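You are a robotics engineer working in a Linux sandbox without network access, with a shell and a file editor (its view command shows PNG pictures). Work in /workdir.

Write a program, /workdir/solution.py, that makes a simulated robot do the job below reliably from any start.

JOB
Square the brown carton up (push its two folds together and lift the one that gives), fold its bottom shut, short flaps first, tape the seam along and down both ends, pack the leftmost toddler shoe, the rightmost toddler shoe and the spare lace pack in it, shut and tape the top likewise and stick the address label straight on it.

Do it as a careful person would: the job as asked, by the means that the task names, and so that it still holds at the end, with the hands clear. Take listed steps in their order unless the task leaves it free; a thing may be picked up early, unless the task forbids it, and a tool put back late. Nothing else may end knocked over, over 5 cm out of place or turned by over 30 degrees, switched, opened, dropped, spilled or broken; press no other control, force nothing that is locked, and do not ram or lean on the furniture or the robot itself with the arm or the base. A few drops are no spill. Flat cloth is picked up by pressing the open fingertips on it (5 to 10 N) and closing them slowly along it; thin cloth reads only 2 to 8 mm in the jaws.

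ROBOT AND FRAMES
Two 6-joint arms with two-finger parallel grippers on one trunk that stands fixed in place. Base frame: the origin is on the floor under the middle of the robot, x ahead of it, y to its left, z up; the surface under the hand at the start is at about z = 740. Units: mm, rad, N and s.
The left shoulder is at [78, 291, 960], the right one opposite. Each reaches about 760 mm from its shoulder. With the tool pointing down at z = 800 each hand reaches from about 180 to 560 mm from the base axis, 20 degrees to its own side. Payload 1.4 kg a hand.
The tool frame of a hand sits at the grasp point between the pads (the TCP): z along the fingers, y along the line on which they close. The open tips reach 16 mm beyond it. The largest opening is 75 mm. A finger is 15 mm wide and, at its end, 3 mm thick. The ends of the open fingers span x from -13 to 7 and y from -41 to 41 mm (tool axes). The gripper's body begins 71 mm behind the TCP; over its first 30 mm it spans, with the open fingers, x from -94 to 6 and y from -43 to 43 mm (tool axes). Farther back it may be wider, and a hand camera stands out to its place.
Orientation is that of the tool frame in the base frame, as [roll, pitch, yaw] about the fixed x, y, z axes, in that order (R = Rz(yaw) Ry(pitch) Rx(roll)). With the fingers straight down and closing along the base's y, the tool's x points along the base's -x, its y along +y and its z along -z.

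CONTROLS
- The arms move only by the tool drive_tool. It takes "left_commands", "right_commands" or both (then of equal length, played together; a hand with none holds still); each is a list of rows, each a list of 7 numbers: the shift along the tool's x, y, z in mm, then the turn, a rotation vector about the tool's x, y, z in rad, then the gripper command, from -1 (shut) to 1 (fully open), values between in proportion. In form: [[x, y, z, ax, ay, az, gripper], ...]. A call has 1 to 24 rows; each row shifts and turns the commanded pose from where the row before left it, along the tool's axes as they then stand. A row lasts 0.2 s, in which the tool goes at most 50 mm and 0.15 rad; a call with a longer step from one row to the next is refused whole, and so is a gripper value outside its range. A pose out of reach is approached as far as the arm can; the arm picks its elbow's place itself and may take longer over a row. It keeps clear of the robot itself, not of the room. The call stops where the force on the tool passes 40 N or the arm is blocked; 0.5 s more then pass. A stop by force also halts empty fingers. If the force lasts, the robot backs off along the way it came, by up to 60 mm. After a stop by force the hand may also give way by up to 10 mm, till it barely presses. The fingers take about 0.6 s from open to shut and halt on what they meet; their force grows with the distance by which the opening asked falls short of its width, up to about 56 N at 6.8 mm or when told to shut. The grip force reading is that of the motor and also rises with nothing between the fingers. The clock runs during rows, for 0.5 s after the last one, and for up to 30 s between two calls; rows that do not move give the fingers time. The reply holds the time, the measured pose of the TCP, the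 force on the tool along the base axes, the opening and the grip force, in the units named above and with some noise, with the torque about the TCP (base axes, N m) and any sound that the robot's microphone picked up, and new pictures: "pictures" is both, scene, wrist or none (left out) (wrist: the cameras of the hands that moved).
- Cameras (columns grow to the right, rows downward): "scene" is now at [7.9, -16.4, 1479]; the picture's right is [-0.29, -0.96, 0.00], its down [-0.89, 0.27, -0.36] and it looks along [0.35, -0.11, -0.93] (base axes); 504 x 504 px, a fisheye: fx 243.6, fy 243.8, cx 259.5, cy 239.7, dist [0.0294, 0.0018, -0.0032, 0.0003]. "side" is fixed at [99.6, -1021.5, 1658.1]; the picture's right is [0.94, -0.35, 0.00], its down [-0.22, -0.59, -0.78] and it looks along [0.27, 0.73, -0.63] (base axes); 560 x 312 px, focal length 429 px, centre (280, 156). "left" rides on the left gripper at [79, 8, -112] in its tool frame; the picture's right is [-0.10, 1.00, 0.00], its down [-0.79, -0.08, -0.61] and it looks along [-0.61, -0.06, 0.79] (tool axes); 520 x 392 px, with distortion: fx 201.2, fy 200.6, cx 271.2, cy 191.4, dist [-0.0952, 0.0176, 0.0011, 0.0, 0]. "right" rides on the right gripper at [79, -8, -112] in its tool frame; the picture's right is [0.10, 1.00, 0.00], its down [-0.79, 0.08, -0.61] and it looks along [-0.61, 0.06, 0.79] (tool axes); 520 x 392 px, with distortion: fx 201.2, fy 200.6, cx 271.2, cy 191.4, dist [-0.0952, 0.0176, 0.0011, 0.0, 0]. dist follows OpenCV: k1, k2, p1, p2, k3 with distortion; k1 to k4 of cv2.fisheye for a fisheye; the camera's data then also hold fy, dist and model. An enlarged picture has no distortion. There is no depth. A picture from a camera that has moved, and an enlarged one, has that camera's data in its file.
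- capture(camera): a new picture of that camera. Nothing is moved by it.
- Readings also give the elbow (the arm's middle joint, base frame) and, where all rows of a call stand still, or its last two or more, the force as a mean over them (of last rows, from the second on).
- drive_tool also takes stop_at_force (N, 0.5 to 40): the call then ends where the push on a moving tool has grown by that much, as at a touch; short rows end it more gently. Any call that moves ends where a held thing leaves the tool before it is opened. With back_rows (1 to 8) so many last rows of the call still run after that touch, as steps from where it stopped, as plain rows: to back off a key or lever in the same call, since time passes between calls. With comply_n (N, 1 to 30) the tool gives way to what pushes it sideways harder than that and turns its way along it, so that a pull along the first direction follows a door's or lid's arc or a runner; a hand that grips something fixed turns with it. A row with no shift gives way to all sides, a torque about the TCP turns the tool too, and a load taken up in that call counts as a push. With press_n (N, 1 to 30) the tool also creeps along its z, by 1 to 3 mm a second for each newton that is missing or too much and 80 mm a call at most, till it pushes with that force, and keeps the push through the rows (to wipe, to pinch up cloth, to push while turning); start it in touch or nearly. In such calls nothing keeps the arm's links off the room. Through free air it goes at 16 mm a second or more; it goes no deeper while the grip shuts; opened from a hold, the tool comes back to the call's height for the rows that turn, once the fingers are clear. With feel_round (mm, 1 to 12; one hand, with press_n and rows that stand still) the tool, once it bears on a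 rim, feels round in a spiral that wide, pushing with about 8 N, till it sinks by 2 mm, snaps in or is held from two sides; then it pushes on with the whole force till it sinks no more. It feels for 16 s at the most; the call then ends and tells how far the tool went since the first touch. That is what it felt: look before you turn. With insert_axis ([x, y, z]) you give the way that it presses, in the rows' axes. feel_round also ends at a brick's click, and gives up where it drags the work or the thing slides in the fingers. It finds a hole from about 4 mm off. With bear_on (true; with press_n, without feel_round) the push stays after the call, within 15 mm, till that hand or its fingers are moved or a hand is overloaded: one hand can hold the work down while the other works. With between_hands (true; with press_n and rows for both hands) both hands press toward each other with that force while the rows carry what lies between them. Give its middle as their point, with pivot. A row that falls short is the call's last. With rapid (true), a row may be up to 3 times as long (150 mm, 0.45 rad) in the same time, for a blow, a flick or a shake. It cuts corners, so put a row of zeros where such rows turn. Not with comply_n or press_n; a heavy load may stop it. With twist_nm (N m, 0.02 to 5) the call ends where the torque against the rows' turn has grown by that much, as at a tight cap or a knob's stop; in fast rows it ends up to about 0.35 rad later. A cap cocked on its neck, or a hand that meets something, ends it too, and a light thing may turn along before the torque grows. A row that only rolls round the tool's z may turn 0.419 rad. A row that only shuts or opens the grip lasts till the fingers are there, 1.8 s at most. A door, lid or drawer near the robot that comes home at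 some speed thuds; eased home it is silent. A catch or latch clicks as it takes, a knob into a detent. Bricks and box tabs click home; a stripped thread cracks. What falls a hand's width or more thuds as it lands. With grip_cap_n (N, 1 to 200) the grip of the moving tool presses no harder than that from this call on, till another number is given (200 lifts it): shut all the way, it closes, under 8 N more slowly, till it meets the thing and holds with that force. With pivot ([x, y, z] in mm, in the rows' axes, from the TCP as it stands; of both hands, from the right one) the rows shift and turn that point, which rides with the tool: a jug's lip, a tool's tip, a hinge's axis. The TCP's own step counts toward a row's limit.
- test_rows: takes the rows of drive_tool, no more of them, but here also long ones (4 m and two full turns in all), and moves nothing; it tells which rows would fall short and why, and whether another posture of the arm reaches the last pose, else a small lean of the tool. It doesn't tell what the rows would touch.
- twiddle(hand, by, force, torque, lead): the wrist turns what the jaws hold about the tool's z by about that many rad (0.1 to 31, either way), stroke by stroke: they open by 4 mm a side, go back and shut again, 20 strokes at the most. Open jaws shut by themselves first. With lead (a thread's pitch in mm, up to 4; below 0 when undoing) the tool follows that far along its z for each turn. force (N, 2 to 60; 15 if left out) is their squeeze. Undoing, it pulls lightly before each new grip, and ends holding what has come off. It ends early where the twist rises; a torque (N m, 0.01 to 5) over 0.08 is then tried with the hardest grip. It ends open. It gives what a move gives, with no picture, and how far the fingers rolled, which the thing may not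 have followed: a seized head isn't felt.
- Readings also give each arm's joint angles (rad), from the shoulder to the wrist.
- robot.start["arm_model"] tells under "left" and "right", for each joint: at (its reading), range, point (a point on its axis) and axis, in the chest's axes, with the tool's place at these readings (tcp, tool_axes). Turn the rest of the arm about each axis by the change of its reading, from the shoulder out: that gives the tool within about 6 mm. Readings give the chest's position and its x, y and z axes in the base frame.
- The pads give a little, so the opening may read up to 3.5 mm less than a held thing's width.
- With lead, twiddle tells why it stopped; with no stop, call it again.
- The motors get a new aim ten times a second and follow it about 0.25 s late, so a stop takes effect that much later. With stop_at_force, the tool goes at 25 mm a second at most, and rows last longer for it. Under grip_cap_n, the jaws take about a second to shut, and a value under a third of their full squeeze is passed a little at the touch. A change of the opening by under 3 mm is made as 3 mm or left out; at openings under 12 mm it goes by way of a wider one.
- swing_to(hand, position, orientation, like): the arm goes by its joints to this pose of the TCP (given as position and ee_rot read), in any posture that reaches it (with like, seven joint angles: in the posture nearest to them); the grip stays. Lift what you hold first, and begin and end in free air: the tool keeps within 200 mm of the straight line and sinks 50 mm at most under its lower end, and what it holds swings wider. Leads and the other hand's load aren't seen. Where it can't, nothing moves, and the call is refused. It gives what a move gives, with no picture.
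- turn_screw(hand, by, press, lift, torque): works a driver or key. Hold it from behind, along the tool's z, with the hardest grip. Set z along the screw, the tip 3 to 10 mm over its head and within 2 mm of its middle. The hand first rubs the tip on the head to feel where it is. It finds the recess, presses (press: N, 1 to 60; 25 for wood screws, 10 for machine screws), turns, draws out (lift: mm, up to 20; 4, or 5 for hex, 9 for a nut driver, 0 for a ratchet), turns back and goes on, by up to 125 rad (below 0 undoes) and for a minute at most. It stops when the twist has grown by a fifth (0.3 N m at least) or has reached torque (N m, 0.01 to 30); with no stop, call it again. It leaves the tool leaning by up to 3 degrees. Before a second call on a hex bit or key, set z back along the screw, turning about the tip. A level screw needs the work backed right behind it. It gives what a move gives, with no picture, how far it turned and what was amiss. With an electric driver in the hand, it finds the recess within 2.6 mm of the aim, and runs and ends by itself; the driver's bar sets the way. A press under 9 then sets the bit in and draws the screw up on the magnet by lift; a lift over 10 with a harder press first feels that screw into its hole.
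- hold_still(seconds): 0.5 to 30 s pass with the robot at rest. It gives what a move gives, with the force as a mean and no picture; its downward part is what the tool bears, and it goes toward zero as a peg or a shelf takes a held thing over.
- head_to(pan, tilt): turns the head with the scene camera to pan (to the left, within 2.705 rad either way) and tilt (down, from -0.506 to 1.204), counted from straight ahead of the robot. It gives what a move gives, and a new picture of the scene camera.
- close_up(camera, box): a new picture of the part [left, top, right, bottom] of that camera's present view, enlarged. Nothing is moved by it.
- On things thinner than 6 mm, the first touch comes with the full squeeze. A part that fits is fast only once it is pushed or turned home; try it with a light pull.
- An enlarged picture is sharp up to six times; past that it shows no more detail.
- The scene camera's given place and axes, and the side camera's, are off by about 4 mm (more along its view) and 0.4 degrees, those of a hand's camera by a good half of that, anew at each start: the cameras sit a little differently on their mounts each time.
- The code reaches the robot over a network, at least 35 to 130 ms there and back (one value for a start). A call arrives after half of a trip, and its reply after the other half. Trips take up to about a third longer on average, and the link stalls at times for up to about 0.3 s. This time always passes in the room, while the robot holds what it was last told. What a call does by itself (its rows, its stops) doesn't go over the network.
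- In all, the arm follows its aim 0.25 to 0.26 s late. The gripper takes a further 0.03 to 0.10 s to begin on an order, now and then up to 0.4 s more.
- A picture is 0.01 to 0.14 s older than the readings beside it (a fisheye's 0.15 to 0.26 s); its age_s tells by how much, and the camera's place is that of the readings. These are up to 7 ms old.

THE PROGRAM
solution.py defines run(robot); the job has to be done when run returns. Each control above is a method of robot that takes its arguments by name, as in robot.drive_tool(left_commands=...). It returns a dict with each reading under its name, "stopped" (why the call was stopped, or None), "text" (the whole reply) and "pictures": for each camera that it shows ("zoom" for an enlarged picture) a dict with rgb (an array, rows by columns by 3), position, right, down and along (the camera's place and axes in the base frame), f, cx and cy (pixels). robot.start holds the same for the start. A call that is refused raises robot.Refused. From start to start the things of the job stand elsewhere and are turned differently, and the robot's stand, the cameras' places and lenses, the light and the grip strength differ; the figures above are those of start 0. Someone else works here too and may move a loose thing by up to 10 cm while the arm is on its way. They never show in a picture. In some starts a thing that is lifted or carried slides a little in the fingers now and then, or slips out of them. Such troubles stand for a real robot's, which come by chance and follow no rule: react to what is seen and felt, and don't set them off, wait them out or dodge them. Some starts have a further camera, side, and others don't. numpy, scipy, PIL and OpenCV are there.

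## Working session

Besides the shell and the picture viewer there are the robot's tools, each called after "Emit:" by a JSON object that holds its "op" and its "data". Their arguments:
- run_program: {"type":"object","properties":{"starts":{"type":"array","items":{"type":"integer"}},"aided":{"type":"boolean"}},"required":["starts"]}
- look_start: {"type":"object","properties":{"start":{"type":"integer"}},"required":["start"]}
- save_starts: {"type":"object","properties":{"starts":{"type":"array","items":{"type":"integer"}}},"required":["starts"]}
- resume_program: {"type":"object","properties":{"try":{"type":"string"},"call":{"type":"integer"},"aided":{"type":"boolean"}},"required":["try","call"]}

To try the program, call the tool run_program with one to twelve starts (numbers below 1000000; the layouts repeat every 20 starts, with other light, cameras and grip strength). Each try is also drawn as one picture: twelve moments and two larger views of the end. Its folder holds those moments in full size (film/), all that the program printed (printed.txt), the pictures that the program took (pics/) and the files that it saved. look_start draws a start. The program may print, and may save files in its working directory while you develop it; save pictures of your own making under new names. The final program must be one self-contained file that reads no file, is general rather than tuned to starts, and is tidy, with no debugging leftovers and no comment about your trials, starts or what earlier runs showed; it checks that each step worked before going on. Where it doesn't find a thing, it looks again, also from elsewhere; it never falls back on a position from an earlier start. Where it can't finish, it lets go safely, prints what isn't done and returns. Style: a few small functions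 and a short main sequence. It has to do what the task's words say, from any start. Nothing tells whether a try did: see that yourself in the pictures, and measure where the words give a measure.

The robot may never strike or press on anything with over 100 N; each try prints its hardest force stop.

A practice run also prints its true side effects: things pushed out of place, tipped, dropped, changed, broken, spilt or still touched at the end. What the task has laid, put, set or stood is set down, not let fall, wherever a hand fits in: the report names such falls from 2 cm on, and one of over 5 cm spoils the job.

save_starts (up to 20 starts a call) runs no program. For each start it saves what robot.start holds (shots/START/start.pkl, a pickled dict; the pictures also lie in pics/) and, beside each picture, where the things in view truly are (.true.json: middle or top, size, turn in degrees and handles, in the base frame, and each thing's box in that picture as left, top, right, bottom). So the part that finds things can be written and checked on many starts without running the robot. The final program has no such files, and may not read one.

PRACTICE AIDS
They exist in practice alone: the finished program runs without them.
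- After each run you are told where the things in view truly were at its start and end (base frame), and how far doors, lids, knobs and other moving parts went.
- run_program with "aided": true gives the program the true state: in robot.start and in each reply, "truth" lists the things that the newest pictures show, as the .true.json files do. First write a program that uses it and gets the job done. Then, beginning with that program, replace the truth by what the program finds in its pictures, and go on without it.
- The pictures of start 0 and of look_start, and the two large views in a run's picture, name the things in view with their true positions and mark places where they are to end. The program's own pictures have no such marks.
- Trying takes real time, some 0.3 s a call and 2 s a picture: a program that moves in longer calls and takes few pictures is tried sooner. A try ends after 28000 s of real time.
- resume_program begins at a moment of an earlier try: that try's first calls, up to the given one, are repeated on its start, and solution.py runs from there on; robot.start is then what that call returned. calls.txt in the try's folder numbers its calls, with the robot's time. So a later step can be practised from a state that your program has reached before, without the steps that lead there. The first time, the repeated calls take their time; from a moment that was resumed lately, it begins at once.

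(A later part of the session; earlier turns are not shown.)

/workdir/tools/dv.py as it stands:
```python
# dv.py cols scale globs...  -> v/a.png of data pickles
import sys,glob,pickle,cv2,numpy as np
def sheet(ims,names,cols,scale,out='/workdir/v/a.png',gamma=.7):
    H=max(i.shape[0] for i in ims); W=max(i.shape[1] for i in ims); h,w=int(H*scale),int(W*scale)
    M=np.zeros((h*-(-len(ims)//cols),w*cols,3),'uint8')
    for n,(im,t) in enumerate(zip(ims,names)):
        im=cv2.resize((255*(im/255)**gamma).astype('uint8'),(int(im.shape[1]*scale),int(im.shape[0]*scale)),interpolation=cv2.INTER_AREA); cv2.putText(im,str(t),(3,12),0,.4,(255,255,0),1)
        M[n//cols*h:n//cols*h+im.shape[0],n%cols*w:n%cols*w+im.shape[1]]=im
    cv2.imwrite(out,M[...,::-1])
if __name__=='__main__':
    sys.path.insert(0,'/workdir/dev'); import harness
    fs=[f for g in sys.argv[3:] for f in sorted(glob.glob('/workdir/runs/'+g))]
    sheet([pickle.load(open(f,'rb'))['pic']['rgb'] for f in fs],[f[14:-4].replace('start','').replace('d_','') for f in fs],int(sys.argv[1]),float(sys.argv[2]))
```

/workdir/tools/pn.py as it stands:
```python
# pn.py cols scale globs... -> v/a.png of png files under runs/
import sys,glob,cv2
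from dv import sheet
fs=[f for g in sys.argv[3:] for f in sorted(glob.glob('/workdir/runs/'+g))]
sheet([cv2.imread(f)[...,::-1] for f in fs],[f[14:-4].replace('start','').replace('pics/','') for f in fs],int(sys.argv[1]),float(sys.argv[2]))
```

```bash
cd /workdir; sed -n 1,215p sol/b_see.py
```

```text
# ---------------------------------------------------------------- shapes
# A shape is a list of convex parts, each given by its points.

ON_SIDE, ON_FLAPS, ON_END, ON_BOTTOM = TABLE + vec(88, 136, 124, 54.5)      # heights of the middle of the carton
TOP = 54.5


def block(x0, x1, y0, y1, z0, z1):
    return grid([x0, x1], [y0, y1], [z0, z1])


def drum(x, y, radius, *heights):
    return np.array([vec(x, y, z) + radius * heading(deg) for z in heights for deg in range(0, 360, 20)])


def on_flap(side, deg, out, along=0, off=0):
    """A point on an upper flap that is folded in by deg, and the flap's outward normal."""
    short = abs(side[0])
    hinge = side * (120 if short else 85) + Z * (46.6 if short else 51)
    normal = side * cos(deg) + Z * sin(deg)
    return hinge + (Z * cos(deg) - side * sin(deg)) * out + vec(-side[1], side[0], 0) * along + normal * off, normal


def carton_shape(height, shear, flaps):
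    """The walls, and the left, right, back and front flaps. The x axis runs along the seam, toward the right hand."""
    parts = []
    for side, deg in zip((-X, X, Y, -Y), flaps):
        along = vec(122 * side[1], 87 * side[0], 0)
        hinge, tip = on_flap(side, 0, 0, 0, 3.5)[0], on_flap(side, deg, 86, 0, 3)[0]
        foot = hinge * [1, 1, 0] - Z * (TOP if height in (ON_END, ON_BOTTOM) else hinge[2] + 86)
        parts += [hinge + grid([-1, 0, 1], [0, 0.5, 1]) @ [along, end - hinge] for end in (foot, tip)]
    parts = np.array(parts) @ np.array([X, heading(90 - shear), Z])
    return parts @ spin(X, -90 * (height == ON_SIDE)) @ spin(Y, 90 * (height == ON_END))


# ---------------------------------------------------------------- pictures

MOUNTING = vec(4, 4, 8, 0.007, 0.007, 0.007)       # about how far off a camera sits, in mm and rad


def above(values, limit, blur):
    """1 well above a limit, -1 well below it."""
    return np.clip((values - limit) / blur, -1, 1)


class Picture:
    """Colours are logarithms, counted from the table's, so that shadows and colour casts drop out."""

    def __init__(self, data):
        self.told = vec(*data["position"]), Rotation.from_matrix(np.c_[data["right"], data["down"], data["along"]])
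        self.focus, self.centre = vec(data["f"], data.get("fy", data["f"])), vec(data["cx"], data["cy"]) - 0.5
        self.fisheye, self.dist = data.get("model") == "fisheye", data.get("dist", np.zeros(4))
        self.logs = 100 * np.log(cv2.GaussianBlur(data["rgb"].astype("float32"), (0, 0), 1) + 1.5)
        self.hidden = np.zeros(self.logs.shape[:2], bool)
        self.remount(np.zeros(6))

    def remount(self, error):
        eye, turn = self.told
        self.eye, self.axes = eye + turn.apply(error[:3]), (turn * Rotation.from_rotvec(error[3:])).as_matrix()

    def ride(self, hand, q, flaws, error):
        """Move a hand's camera from where the joint readings q put it to where it is on an arm with flaws."""
        (read, axes), (tcp, turn) = forward(hand, q)[:2], forward(hand, q, flaws)[:2]
        self.remount(error)
        self.eye, self.axes = tcp + turn @ axes.T @ (self.eye - read), turn @ axes.T @ self.axes

    def hits(self, sights, heights):
        """Where rays, given in the camera's axes, come down to these heights."""
        rays = sights @ self.axes.T
        return self.eye + rays * (heights - self.eye[2]) / rays[:, 2:]

    def table_colour(self, area):
        logs = self.sample(self.logs, area).reshape(-1, 3)
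        logs = logs[logs[:, 1] > np.percentile(logs[logs[:, 1] > 0, 1], 80) - 70]
        warm = logs[:, 0] - logs[:, 2]
        level = np.sort(warm)[len(warm) // 4]
        for _ in range(5):
            level = warm[abs(warm - level) < 4].mean()
        return logs[abs(warm - level) < 4].mean(0)

    def balance(self, table):
        red, green, blue = cv2.split(self.logs - table)
        self.warm, self.red, self.yellow, self.light = red - blue, red - green, green - blue, green

    def pixels(self, points):
        seen = (points - self.eye) @ self.axes
        off = np.linalg.norm(seen[..., :2], axis=-1, keepdims=True) + 1e-9
        r = np.arctan2(off, seen[..., 2:])
        r = r if self.fisheye else np.tan(r.clip(0, 1.3))
        return seen[..., :2] / off * r * (1 + self.dist[0] * r**2 + self.dist[1] * r**4) * self.focus + self.centre

    def sample(self, layer, points):
        return cv2.remap(layer.astype("float32"), self.pixels(points).astype("float32"), None, cv2.INTER_LINEAR)

    def cover(self, shape):
        mask = np.zeros(self.hidden.shape, "uint8")
        for part in shape:
            cv2.fillConvexPoly(mask, cv2.convexHull((self.pixels(part) * 16).astype("int32")), 1, shift=4)
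        return mask

    def judge(self, looks):
        """How much each pixel speaks for a thing; what the robot may hide doesn't speak against it."""
        evidence = looks(self)
        return np.where(self.hidden, evidence.clip(0), evidence).astype("float32")

    def fit(self, looks, shape, start, steps, trust=0, besides=()):
        """Vary a shape's numbers till it covers what looks like the thing; tell them, and how well it does.
        A step away from the start has to gain more than `trust` pixels. What lies in `besides` doesn't count."""
        evidence, free = self.judge(looks) * (1 - cv2.dilate(self.cover(besides), np.ones((7, 7)))), np.zeros(len(start))

        def loss(free):
            return trust * free @ free - np.vdot(evidence, self.cover(shape(*start + free * steps)))
        for size in (1, -0.5, 0.2):
            simplex = np.r_[[free], free + size * np.eye(len(free))]
            free = minimize(loss, free, method="Nelder-Mead", options={"initial_simplex": simplex, "xatol": 0.03, "fatol": 50}).x
        mask = self.cover(shape(*start + free * steps))
        inside, rim = evidence[mask > 0], evidence[cv2.dilate(mask, np.ones((21, 21))) > mask]
        return start + free * steps, inside.clip(0).sum() / (abs(inside).sum() + rim.clip(0).sum() + 0.1 * mask.sum() + 1)


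def like_carton(p):
    return np.minimum.reduce([above(p.warm, 32, 8), above(p.red, 13, 4), -above(p.warm, 92, 10).clip(0) + 1])


def like_shoe(p):
    """Warmer and busier than the table, whose shadows are warm and grainy too. The lace pack may hide a part of it."""
    busy = cv2.blur(np.minimum(abs(cv2.Laplacian(p.light, -1, ksize=3)), 20), (15, 15))
    shade = np.exp(-cv2.blur(p.light, (15, 15)) / 130)
    shoe = np.minimum.reduce([above(p.warm, 6 - 0.06 * (p.light + 30).clip(None, 0), 3), -above(cv2.blur(p.warm, (15, 15)), 36, 6),
                              above(busy, np.maximum(5, 1.3 * np.percentile(busy / shade, 40) * shade), 1)])
    return np.maximum(shoe, cv2.dilate(like_pack(p), np.ones((9, 9))).clip(None, 0))


def like_pack(p):
    return np.minimum(-above(p.red, -22, 6), above(p.yellow, -15, 5))


def like_label(p):
    return np.minimum(above(p.light - cv2.erode(p.light, np.ones((61, 61))), 110, 20), -above(abs(p.warm - 8), 16, 4))


def like_bright(p):
    blank = cv2.morphologyEx(p.light, cv2.MORPH_CLOSE, np.ones((7, 7)))
    return above(blank - cv2.GaussianBlur(blank, (0, 0), 8), 0, 20)


def like_paper(p):
    return np.minimum(-above(p.warm, 32, 8), above(cv2.morphologyEx(p.light, cv2.MORPH_CLOSE, np.ones((9, 9))), -10, 15))


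def like_red(p):
    return above(p.red - p.yellow, 35, 15)


def like_tape(p):
    return np.minimum(above(p.yellow, 47, 8), above(p.red, 30, 6))


# A thing's frame is on the table under its middle, with x along it.
Kind = namedtuple("Kind", "name looks shape period")
FOLD = 205                                   # from the flat carton's middle to either fold
FLAT = Kind("flat carton", like_carton, [block(-FOLD, FOLD, -136, 136, 2, 11)], 180)
SHOE = Kind("shoe", like_shoe, [np.r_[drum(-50, 0, 21, 3, 20), drum(22, 0, 27, 3, 20), drum(52, 0, 19, 8, 25),
                                      drum(-55, 0, 13, 56), drum(-5, 0, 12, 60)]], 180)
PACK = Kind("lace pack", like_pack, [block(-37.5, 37.5, -22.5, 22.5, 0, 28)], 180)
SHEET = block(-57, 57, -38, 38, 0, 0)
LABEL = Kind("label", like_label, [SHEET + 75 * Z], 180)
STUCK = Kind("stuck label", like_paper, [SHEET + 2 * TOP * Z], 180)
GUN = Kind("tape gun", like_red, [drum(35, 10, 37, 56), block(-153, -25, -28.5, -6.5, 14, 44)], 360)
FEEDER = block(-33, 87, -59, 59, 0, 75)
WHOLE_GUN = [drum(35, 10, 53, -25, 25), GUN.shape[1] - 29 * Z, block(80, 153, -60, -42, -25, 25)]

CELL = 4
MAP = grid(range(-160, 900, CELL), range(-800, 560, CELL), [TABLE]).reshape(265, 340, 3)


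def cells(points):
    return ((points - MAP[0, 0])[..., 1::-1] / CELL).round().astype("int32")


def search(picture, kind, allowed):
    """The place on the table where a thing stands out best from what is round it."""
    height = np.concatenate(kind.shape)[:, 2].mean()
    plan, found = picture.sample(picture.judge(kind.looks), MAP + Z * height), []
    half = int(abs(np.concatenate(kind.shape)[:, :2]).max() * 1.2) // CELL + 6
    for deg in range(0, kind.period, 10):
        mask = np.zeros((2 * half + 1,) * 2, "float32")
        for part in kind.shape:
            cv2.fillConvexPoly(mask, cv2.convexHull(cells(part @ spin(Z, -deg) + MAP[half, half])), 1)
        rim = cv2.dilate(mask, np.ones((9, 9))) - cv2.dilate(mask, np.ones((3, 3)))
        score = cv2.filter2D(plan, -1, mask / mask.sum() - 0.6 * rim / rim.sum()) - 9 * ~allowed
        found.append((score.max(), *MAP.reshape(-1, 3)[score.argmax(), :2], deg))
    return max(found)


def around(point, within):
    return np.linalg.norm((MAP - point)[..., :2], axis=2) < within


def placed(kind, *things):
    return [thing.at(part) for thing in things for part in kind.shape]


def locate(picture, kind, allowed, count):
    """The frames of up to so many things of a kind."""
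    rough, found = {}, []
    for _ in range(count):
        score, x, y, deg = search(picture, kind, allowed)
        usual = -100 if kind is FLAT else bearing(vec(x, y, 0) - SHOULDER["left"])
        thing = Frame(x, y, TABLE, usual + wrap(deg - usual, kind.period))
        rough[thing], allowed = score, allowed & (np.linalg.norm(thing.local(MAP)[..., :2] / [110, 45], axis=2) > 1)
    for thing, score in list(rough.items()):
        del rough[thing]
```

```bash
cd /workdir; python3 tools/pn.py 4 0.8 '121_start409/pics/655_right.png' '121_start409/pics/668_zoom.png' '121_start409/pics/685_zoom.png' '121_start409/pics/702_zoom.png' '121_start412/pics/690_right.png' '121_start412/pics/701_zoom.png' '121_start412/pics/720_zoom.png' '121_start412/pics/736_zoom.png' '117_start372/pics/659_right.png' '117_start372/pics/673_zoom.png' '117_start372/pics/689_zoom.png' '117_start372/pics/706_zoom.png' '116_start352/pics/736_right.png' '116_start352/pics/749_zoom.png' '116_start352/pics/767_zoom.png' '116_start352/pics/783_zoom.png'; ls runs/118_start369 runs/115_start309 runs/115_start312 runs/115_start329 runs/114_start269 | grep -v "^d_" | tr '\n' ' '
```

```text
runs/114_start269: calls.txt ck_0look_round.pkl ck_10turn_on_end.pkl ck_11turn_on_bottom.pkl ck_12pack.pkl ck_13pack.pkl ck_14pack.pkl ck_15fold_left_flap.pkl ck_16fold_right_flap.pkl ck_17roll_flap.pkl ck_18roll_flap.pkl ck_19tape.pkl ck_1calibrate.pkl ck_20stick_label.pkl ck_21press_label.pkl ck_2calibrate.pkl ck_3square_up.pkl ck_4stand_up.pkl ck_5fold_left_flap.pkl ck_6fold_right_flap.pkl ck_7roll_flap.pkl ck_8roll_flap.pkl ck_9tape.pkl film film.png log.txt pics printed.txt solution.py  runs/115_start309: calls.txt ck_0look_round.pkl ck_10turn_on_end.pkl ck_11turn_on_bottom.pkl ck_12pack.pkl ck_13pack.pkl ck_14pack.pkl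 ck_15fold_left_flap.pkl ck_16fold_right_flap.pkl ck_17roll_flap.pkl ck_18roll_flap.pkl ck_19tape.pkl ck_1calibrate.pkl ck_20stick_label.pkl ck_21press_label.pkl ck_2calibrate.pkl ck_3square_up.pkl ck_4stand_up.pkl ck_5fold_left_flap.pkl ck_6fold_right_flap.pkl ck_7roll_flap.pkl ck_8roll_flap.pkl ck_9tape.pkl film film.png log.txt pics printed.txt solution.py  runs/115_start312: calls.txt ck_0look_round.pkl ck_10turn_on_end.pkl ck_11turn_on_bottom.pkl ck_12pack.pkl ck_13pack.pkl ck_14pack.pkl ck_15fold_left_flap.pkl ck_16fold_right_flap.pkl ck_17roll_flap.pkl ck_18roll_flap.pkl ck_19tape.pkl ck_1calibrate.pkl ck_20stick_label.pkl ck_21press_label.pkl ck_2calibrate.pkl ck_3square_up.pkl ck_4stand_up.pkl ck_5fold_left_flap.pkl ck_6fold_right_flap.pkl ck_7roll_flap.pkl ck_8roll_flap.pkl ck_9tape.pkl film film.png log.txt pics printed.txt solution.py  runs/115_start329: calls.txt ck_0look_round.pkl ck_10turn_on_end.pkl ck_11turn_on_bottom.pkl ck_12pack.pkl ck_13pack.pkl ck_14pack.pkl ck_15fold_left_flap.pkl ck_16fold_right_flap.pkl ck_17roll_flap.pkl ck_18roll_flap.pkl ck_19tape.pkl ck_1calibrate.pkl ck_20stick_label.pkl ck_21press_label.pkl ck_2calibrate.pkl ck_3square_up.pkl ck_4stand_up.pkl ck_5fold_left_flap.pkl ck_6fold_right_flap.pkl ck_7roll_flap.pkl ck_8roll_flap.pkl ck_9tape.pkl film film.png log.txt pics printed.txt solution.py  runs/118_start369: calls.txt ck_0look_round.pkl ck_1calibrate.pkl ck_2calibrate.pkl film film.png log.txt pics printed.txt solution.py 
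```

View /workdir/v/a.png

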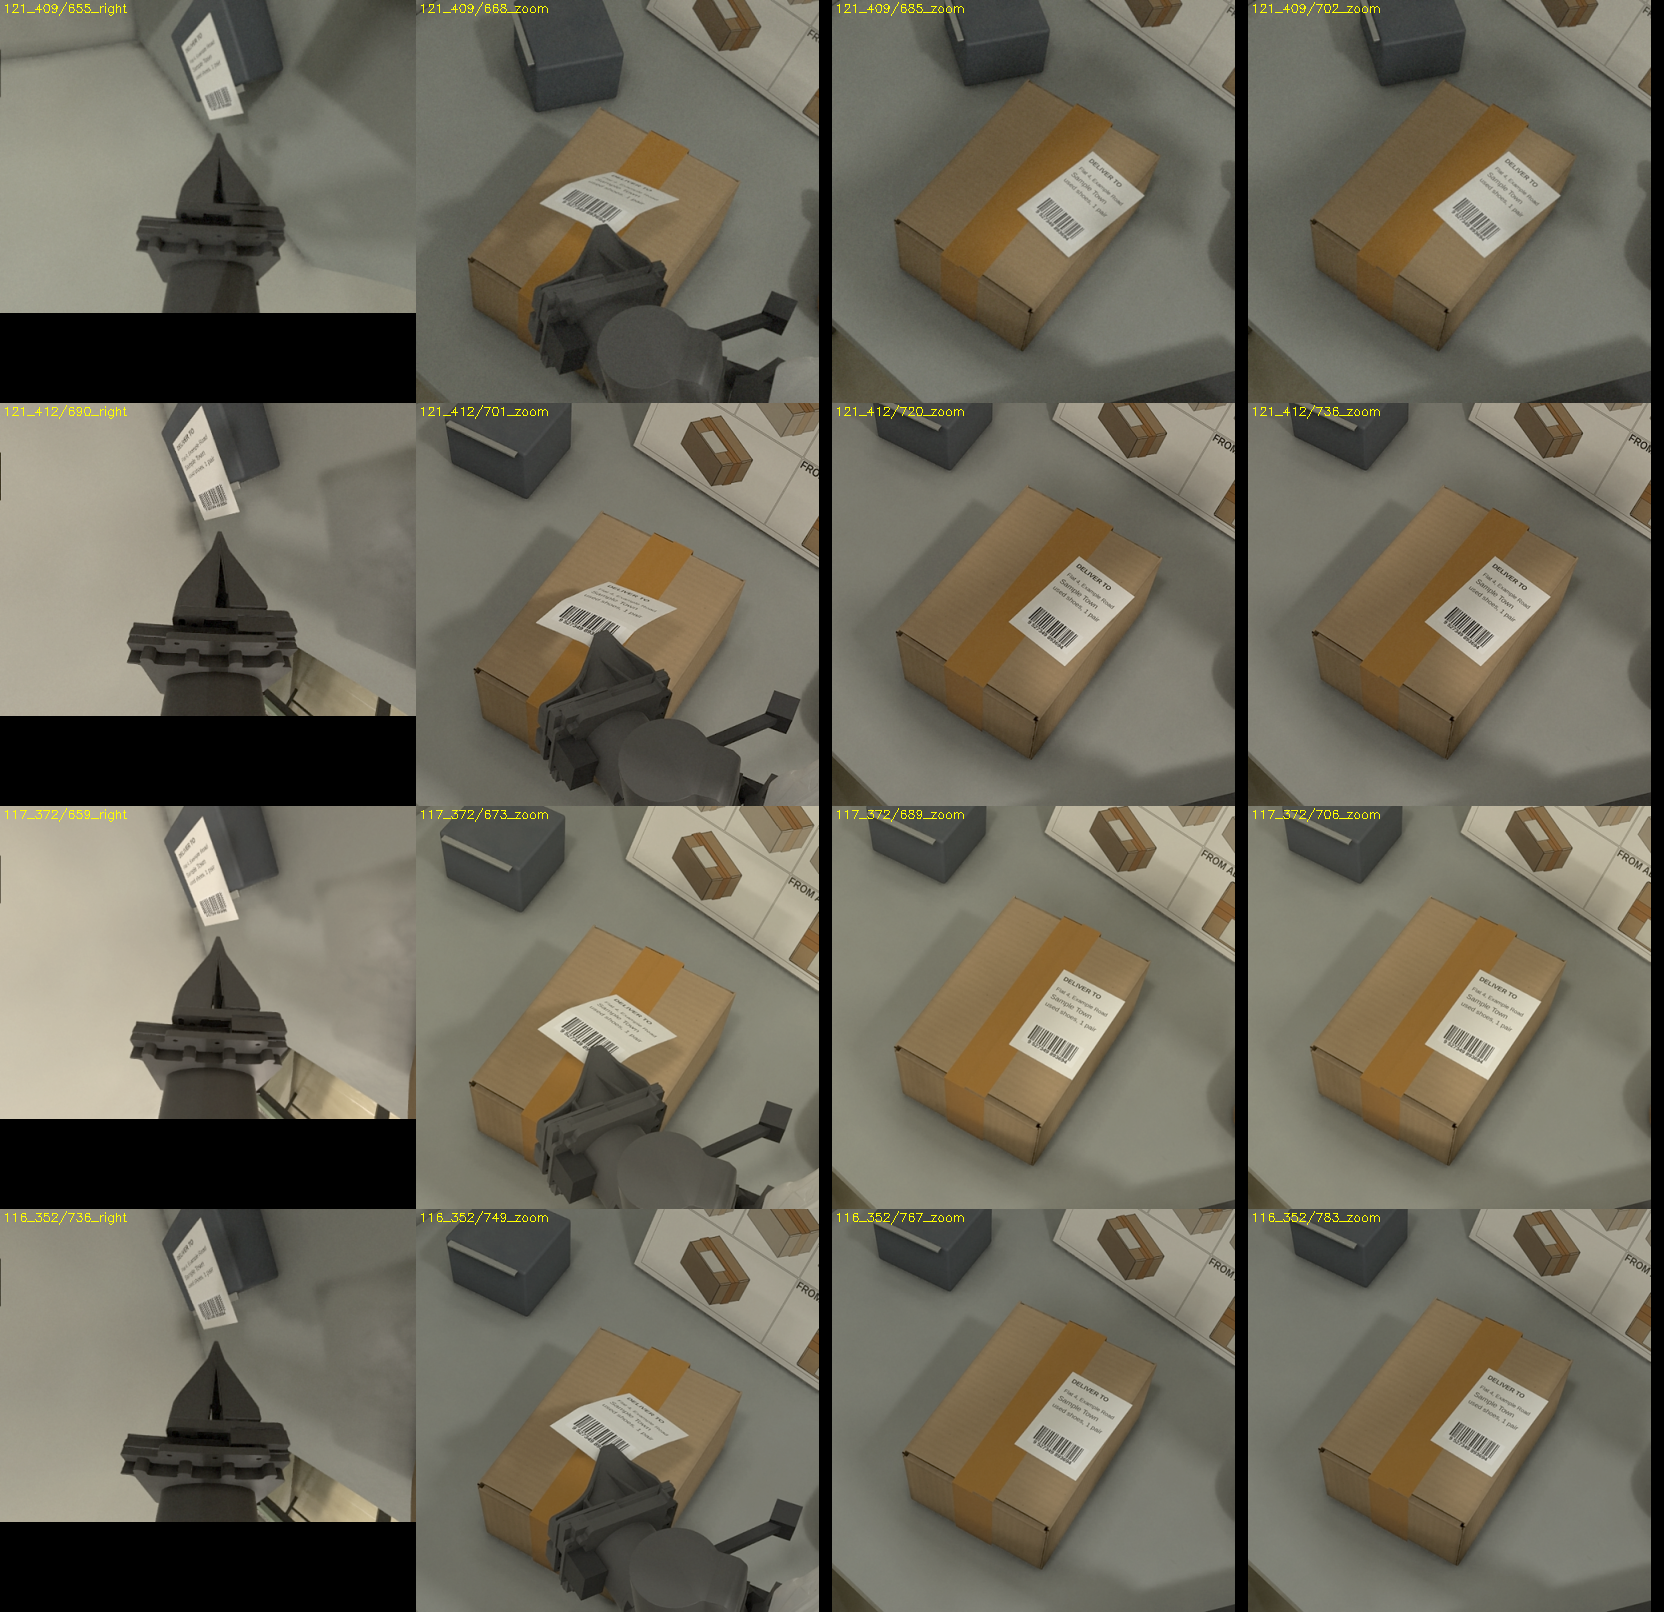

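```bash
cd /workdir; python3 tools/t_413.py | tail -11; for r in 115_start309 115_start312 115_start329 114_start269 114_start272 111_start252 110_start229 110_start232; do echo $r $(ls runs/$r | grep -E "^d_.*(label|held|right)" | tail -9| tr '\n' ' '); tail -12 runs/$r/printed.txt | cut -c1-170; done; cat tools/dv.py; cat dev/full.py
```

```text
Hold(hand='right', skew=60, camera=-90, dip=36, pitch=10)
show lean 2.8182966673625223
-8 [[0, 0, 0], [-2, 1, 0], [-7, 3, 0], [-11, 4, 0], [-14, 5, -2]] [ 40. -34. 299. -55. 161. -73.]
0 [[0, 0, 0], [0, 0, 0], [-1, 1, 0], [-5, 2, -1], [-7, 2, -2]] [ 52. -28. 299. -61. 182. -67.]
8 [[0, 0, 0], [0, 0, 0], [0, 0, 0], [0, 0, 0], [-1, 0, 0]] [ 59. -22. 299. -67. 195. -64.]
Hold(hand='right', skew=50, camera=-90, dip=36, pitch=10)
show lean 2.844255434432405e-14
-8 [[0, 0, 0], [0, 0, 0], [0, 0, 0], [0, 0, 0], [-2, 1, -1]] [ 62.  -6. 299. -90. 189. -70.]
0 [[0, 0, 0], [0, 0, 0], [0, 0, 0], [0, 0, 0], [0, 0, 0]] [ 68.  -9. 291. -71. 202. -64.]
8 [[0, 0, 0], [0, 0, 0], [0, 0, 0], [0, 0, 0], [0, 0, 0]] [ 73.  -8. 277. -43. 213. -55.]
115_start309 d_009_label.pkl d_612_label.pkl d_622_right.pkl d_630_held.pkl d_634_right.pkl d_652_stucklabel.pkl d_654_stucklabel.pkl d_669_stucklabel.pkl
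115_start312 d_009_label.pkl d_664_label.pkl d_674_right.pkl d_681_held.pkl d_685_right.pkl d_703_stucklabel.pkl d_705_stucklabel.pkl d_720_stucklabel.pkl
Trouble: an arm fell short
115_start329 d_009_label.pkl d_624_label.pkl d_634_right.pkl d_642_held.pkl d_647_right.pkl d_665_stucklabel.pkl d_667_stucklabel.pkl d_682_stucklabel.pkl
114_start269 d_009_label.pkl d_604_label.pkl d_614_right.pkl d_623_held.pkl d_628_right.pkl d_646_stucklabel.pkl d_648_stucklabel.pkl d_663_stucklabel.pkl
114_start272 d_009_label.pkl d_661_label.pkl d_672_right.pkl d_681_held.pkl d_685_right.pkl d_702_stucklabel.pkl d_704_stucklabel.pkl d_719_stucklabel.pkl
Trouble: an arm fell short
Trouble: the lace pack isn't where it was
111_start252 d_009_label.pkl d_056_label.pkl
110_start229 d_009_label.pkl d_616_label.pkl d_627_right.pkl d_634_held.pkl d_637_right.pkl d_655_stucklabel.pkl d_657_stucklabel.pkl d_672_stucklabel.pkl
Trouble: the shoe isn't where it was
110_start232 d_009_label.pkl d_600_label.pkl d_610_right.pkl d_619_held.pkl d_622_right.pkl d_638_stucklabel.pkl d_640_stucklabel.pkl d_655_stucklabel.pkl
# dv.py cols scale globs...  -> v/a.png of data pickles
import sys,glob,pickle,cv2,numpy as np
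def sheet(ims,names,cols,scale,out='/workdir/v/a.png',gamma=.7):
    H=max(i.shape[0] for i in ims); W=max(i.shape[1] for i in ims); h,w=int(H*scale),int(W*scale)
    M=np.zeros((h*-(-len(ims)//cols),w*cols,3),'uint8')
    for n,(im,t) in enumerate(zip(ims,names)):
        im=cv2.resize((255*(im/255)**gamma).astype('uint8'),(int(im.shape[1]*scale),int(im.shape[0]*scale)),interpolation=cv2.INTER_AREA); cv2.putText(im,str(t),(3,12),0,.4,(255,255,0),1)
        M[n//cols*h:n//cols*h+im.shape[0],n%cols*w:n%cols*w+im.shape[1]]=im
    cv2.imwrite(out,M[...,::-1])
if __name__=='__main__':
    sys.path.insert(0,'/workdir/dev'); import harness
    fs=[f for g in sys.argv[3:] for f in sorted(glob.glob('/workdir/runs/'+g))]
    sheet([pickle.load(open(f,'rb'))['pic']['rgb'] for f in fs],[f[14:-4].replace('start','').replace('d_','') for f in fs],int(sys.argv[1]),float(sys.argv[2]))
from harness import *
import time
from t_carton import loadpic
NAMES={'shoe':('toddler shoe',90),'lace pack':('spare lace pack',0),'label':('address label',90),'tape gun':('red tape gun',0)}
def true_box(truth,z):
    T={t['name']:t for t in truth or []}; C={}; A=[]; B=[]
    g=lambda n:T.get('brown carton'+n)
    ax=[vec(*g(' %s wall'%n)['axis']) for n in('right','back','left') if g(' %s wall'%n)]
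    ax=unit(np.mean(ax,0)) if ax else -X if z==ON_SIDE else Z*np.sign(z-830)
    for n,L,k,h in(('front',A,1,51),('right',B,1,46.6),('back',A,-1,51),('left',B,-1,46.6)):
        w=g('' if n=='front' else ' %s wall'%n)
        for e,sg in(('bottom',1),('top',-1)):
            f=g(' %s %s flap'%(n,e))
            if f: L.append(-k*sg*vec(*f['axis'])); C[n]=vec(*f['pivot'])-sg*h*ax
        if w:
            C[n]=vec(*w['centre'])
            if 'pivot' in w and not L: L.append(k*unit(C[n]-w['pivot']))
    if not C or not(A or B): return None
    a=unit(C['right']-C['left']) if 'left' in C and 'right' in C else unit(np.mean(A,0)) if A else np.cross(np.mean(B,0),ax)
    b=unit(C['back']-C['front']) if 'back' in C and 'front' in C else unit(np.mean(B,0)) if B else np.cross(ax,a)
    c=np.mean([C[n]-o for n,o in(('right',121*a),('left',-121*a),('back',86*b),('front',-86*b)) if n in C],0)
    now={''.join(w[0] for w in n.split()[2:4]):t['now'] for n,t in sorted(T.items()) if 'now' in t and 'flap' in n}
    return dict(c=c,a=a,b=b,ax=ax,now=now)
def box_text(t): return '(%.0f,%.0f,%.0f,%.0f) th%.0f '%(*t['c'],wrap(bearing(t['a'])+60,180)-60,np.degrees(np.arccos(t['a']@t['b'])))+' '.join('%s%.0f'%kv for kv in t['now'].items() if abs(kv[1])>3.5)
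class Dev2(Dev):
    def __init__(s,robot):
        s.tap=Tap(robot); s.arms=Arms(s.tap); s.v={}; S.seen=s.seen; S.spy=s.spy; s.said=None
        if robot.start['time']==0: s.eyes=Eyes(s.arms); return
        s.eyes=Eyes.__new__(Eyes); s.eyes.arms=s.arms; s.eyes.tables={h:[Picture(loadpic('/workdir/runs/093_start23/pics/000_%s.png'%h)).table_colour(MAP[105:205, 90:240])]*7 for h in SIDE}
        for f in sorted(glob.glob('/workdir/runs/*%s/ck_*.pkl'%os.environ.get('CK','')),key=os.path.getmtime)[::-1]:
            with open(f,'rb') as h:
                d=key(robot.start)-pickle.load(h)
                if -3<d[0]<9 and abs(d[1:]).max()<4:
                    s.tap.n,s.arms.left,s.arms.right,e,s.v=pickle.load(h); s.eyes.__dict__.update(e); WALLS[:]=[e['corner']] if 'corner' in e else []; print('resumed',f[14:]); return
        raise SystemExit('no checkpoint')
    def keep(s,tag,**more):
        r=s.tap.pic
        pickle.dump(dict(pic=next(iter(r['pictures'].values())),truth=r.get('truth'),arms={h:(s.arms[h].tcp,s.arms[h].turn,s.arms[h].opening) for h in SIDE},ride={h:(s.arms[h].angles,s.arms[h].flaws,s.eyes.errors[h],s.eyes.tables[h]) for h in SIDE},**more),open('d_%03d_%s.pkl'%(s.tap.n,tag.replace(' ','')),'wb'))
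    def seen(s,name,p,F,score,match):
        T=s.tap.pic.get('truth') or []; q='' if score>.7 and match>(.8 if name=='carton' else .65) else ' q%.2f/%.2f'%(score,match); cam=next(iter(s.tap.pic['pictures']))[0]
        if name=='carton':
            t=true_box(T,F.origin[2]); s.keep('box',**(t or {}))
            if not t: print('   box?',show(F),F.flaps.round(),q); return
            e=-F.local(t['c'])[:2]; da=wrap(F.deg-bearing(t['a']),180); txt=box_text(t)+(' ERR %s %.0f'%(e.round(),da) if abs(e).max()>6 or abs(da)>2 else '')+q
            if txt!=s.said: print('   box',txt)
            s.said=txt
        elif name=='held': s.keep('held',F=F); print('   held',F[0].round(1),'%.2f'%match)
        elif name=='near': s.keep('near'); print('   near',F.round(),'%.2f'%match)
        elif name=='roller':
            g=[t for t in T if t['name']=='red tape gun']; A=s.arms.right; G=A.turn@GUN_GRASP.T; r=F
            if g:
                c,h=vec(*g[0]['centre']),vec(*g[0]['handles'][0]); u=unit(h-c); v=unit(np.cross(G[:,2],u)); u0=unit(vec(-93.3,-17.4,0)); r=c+u*(ROLLER@u0)+v*(ROLLER@np.cross(Z,u0))
            s.keep('roller',p=r); print('   roller off %.0f err %.0f m%.2f'%((F-A.place(in_hand(ROLLER)))@G[:,2],(F-r)@G[:,2],match))
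        else:
            s.keep(name,F=(*F.origin,F.deg)); n,o=NAMES.get(name,(None,0)); L=[t for t in T if t['name']==n]
            if not L: q and print('  ',cam,name,show(F),q); return
            t=min(L,key=lambda t:np.hypot(*F.local(vec(*t['centre']))[:2])); e=vec(*-F.local(vec(*t['centre']))[:2],wrap(F.deg-t['yaw']-o,180))
            if cam!='z' or q or abs(e).max()>10: print('  ',cam,name,'err',e.round(),q)
    def spy(s,tag):
        if tag in('left','right'): s.tap.capture(camera=tag); s.keep(tag); return
        if tag=='flat':
            F=s.eyes.places[FLAT.name][0]; s.eyes.look(F.origin,100); s.keep('fold'); T={t['name'][13:]:t for t in s.tap.pic.get('truth') or []}
            print('#fold',[(n[0],*F.local(vec(*T[n]['centre'])).round().tolist()[::2],T[n].get('now')) for n in('left wall','back wall') if n in T],*[F.local(s.arms[h].place(16*Z)).round() for h in SIDE],*[(s.arms[h].goal.push+s.arms[h].strain())@F.turn for h in SIDE]); return
        if not s.eyes.box: return
        s.eyes.look(s.eyes.box.origin+30*Z,75); T=s.tap.pic.get('truth'); t=true_box(T,s.eyes.box.origin[2]); s.keep('spy',**(t or {}))
        if not t: return
        if tag=='packed':
            F=Frame(*t['c'],wrap(bearing(t['a'])+60,180)-60); print('    in box',[(*F.local(vec(*x['centre'])).round().astype(int).tolist(),x['tilt']) for x in T if x['name'] in('toddler shoe','spare lace pack')])
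        elif tag=='turn': print('    > c',t['c'].round(),'phi %.0f'%np.degrees(np.arctan2(-t['a'][2],t['a']@heading(-50))),'b %.0f'%(57*t['b'][2]))
        elif tag=='label':
            F=Frame(*t['c'],wrap(bearing(t['a'])+60,180)-60); print('    label',[(*F.local(vec(*x['centre'])).round().astype(int).tolist(),round(wrap(x['yaw']+90-F.deg,180)),x['tilt'],x['foot_top_z']) for x in T if x['name']=='address label'])
        else: print('    >',box_text(t))
def go(robot,until=99,tries=1):
    d=go1(robot,until,tries); d.eyes.box and d.spy('end'); return d
def go1(robot,until=99,tries=1):
    d=Dev2(robot)
    for i in range(d.v.get('next',0),min(len(STEPS),until+1)):
        try:
            d.eyes.failures=0
            if tries==1: STEPS[i][1](d.arms,d.eyes,*STEPS[i][2:])
            elif not attempt(d.arms,d.eyes,*STEPS[i][1:]): raise Trouble('gave up')
        except Trouble as t: print('TROUBLE',t); return d
        d.v['next']=i+1; d.mark('%d%s'%(i,STEPS[i][1].__name__))
    return d
import builtins,harness
def print(*a,**k):
    if a and str(a[0]).lower().startswith(('trouble','not done')): builtins.print(*a)
    with open('log.txt','a') as f: builtins.print(*a,file=f)
def hush(): S.print=harness.print=print; S.log=lambda *a:a!=('settle',) and print('#',*a)
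if 'solution.py' not in os.listdir('.') or os.getcwd()=='/workdir': print=builtins.print
else: hush()
```

```bash
cd /workdir; for r in 115_start309 115_start312 115_start329 114_start269 114_start272 110_start229 110_start232; do echo $r; grep -E "Hold|held |    label |opening" runs/$r/log.txt | cut -c1-100 | tr -s ' ' | tr '\n' '|'; echo; done; ls runs/115_start309 | grep -E "^d_6[34]"; python3 tools/dv.py 4 0.75 '115_start309/d_63[0-9]*' '115_start329/d_64[2-9]*' '115_start329/d_650*' '115_start312/d_68[1-9]*' '114_start269/d_62[3-9]*' '114_start269/d_63[01]*'
```

```text
115_start309
 Hold(hand='right', skew=60, camera=-90, dip=36, pitch=10)| opening -41.0 0.0| label [(-39, -14, 132, 5, 34, [892.0, 956.0])]| held [48.1 25.4 3. 11.1] 0.80| label [(38, -41, 126, 11, 59, [868.0, 968.0])]| label [(22, -43, 70, 2, 0, [845.0, 878.0])]| label [(15, -43, 55, 1, 0, [845.0, 849.0])]| label [(15, -42, 54, 1, 0, [845.0, 848.0])]| label [(15, -42, 54, 1, 0, [845.0, 847.0])]|
115_start312
 Hold(hand='right', skew=60, camera=-90, dip=36, pitch=10)| opening -41.0 0.2| label [(-43, -18, 135, 0, 29, [903.0, 952.0])]| held [41. 23.3 -1.1 13.3] 0.88| label [(35, -46, 129, 4, 59, [873.0, 969.0])]| label [(16, -48, 70, 4, 1, [845.0, 878.0])]| label [(9, -49, 54, 5, 1, [845.0, 847.0])]| label [(8, -48, 54, 5, 1, [845.0, 847.0])]| label [(8, -48, 54, 5, 1, [845.0, 847.0])]|
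115_start329
 Hold(hand='right', skew=60, camera=-90, dip=36, pitch=10)| opening -41.0 0.1| label [(-38, -7, 134, 5, 30, [897.0, 954.0])]| held [47.9 28.8 1.5 11.9] 0.81| label [(37, -41, 127, 11, 59, [869.0, 970.0])]| label [(25, -44, 69, 1, 1, [845.0, 877.0])]| label [(18, -45, 53, 1, 0, [845.0, 846.0])]| label [(17, -44, 53, 1, 0, [845.0, 846.0])]| label [(17, -44, 53, 1, 0, [845.0, 846.0])]|
114_start269
 Hold(hand='right', skew=60, camera=-90, dip=36, pitch=10)| opening -41.0 0.2| label [(-37, -17, 131, 7, 33, [891.0, 955.0])]| held [47.1 22.7 2.8 10.7] 0.80| label [(21, -45, 127, 12, 59, [870.0, 969.0])]| label [(17, -50, 70, 2, 2, [845.0, 878.0])]| label [(9, -51, 54, 2, 0, [845.0, 847.0])]| label [(9, -50, 54, 3, 0, [845.0, 847.0])]| label [(9, -50, 54, 3, 0, [845.0, 847.0])]|
114_start272
 Hold(hand='right', skew=60, camera=-90, dip=36, pitch=10)| opening -41.0 0.0| label [(-45, -23, 130, -8, 31, [892.0, 952.0])]| held [35.5 18.6 -7.4 13.4] 0.81| label [(15, -44, 127, 8, 60, [867.0, 972.0])]| label [(10, -51, 70, -9, 1, [845.0, 880.0])]| label [(3, -50, 54, -8, 1, [845.0, 846.0])]| label [(2, -50, 54, -8, 1, [845.0, 846.0])]| label [(2, -50, 54, -8, 1, [845.0, 846.0])]|
110_start229
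 Hold(hand='right', skew=60, camera=-90, dip=36, pitch=10)| opening -41.0 0.0| label [(-38, -14, 131, 4, 33, [892.0, 955.0])]| held [48.8 24.6 0.9 12.2] 0.79| label [(19, -43, 126, 7, 59, [868.0, 969.0])]| label [(15, -51, 69, -6, 0, [845.0, 878.0])]| label [(8, -50, 53, -7, 0, [845.0, 845.0])]| label [(8, -50, 53, -7, 0, [845.0, 845.0])]| label [(8, -50, 53, -7, 0, [845.0, 845.0])]|
110_start232
 Hold(hand='right', skew=60, camera=-90, dip=36, pitch=10)| opening -41.0 0.3| label [(-45, -28, 136, -14, 28, [902.0, 954.0])]| held [ 36.3 21.6 -13.1 12.4] 0.87| label [(13, -48, 132, 0, 59, [874.0, 973.0])]| label [(8, -50, 73, -2, 9, [845.0, 884.0])]| label [(-1, -51, 58, -1, 8, [845.0, 854.0])]| label [(-2, -50, 54, -1, 1, [845.0, 846.0])]| label [(-2, -50, 54, -1, 1, [845.0, 847.0])]|
d_630_held.pkl
d_634_right.pkl
d_635_spy.pkl
d_637_spy.pkl
d_645_spy.pkl
```

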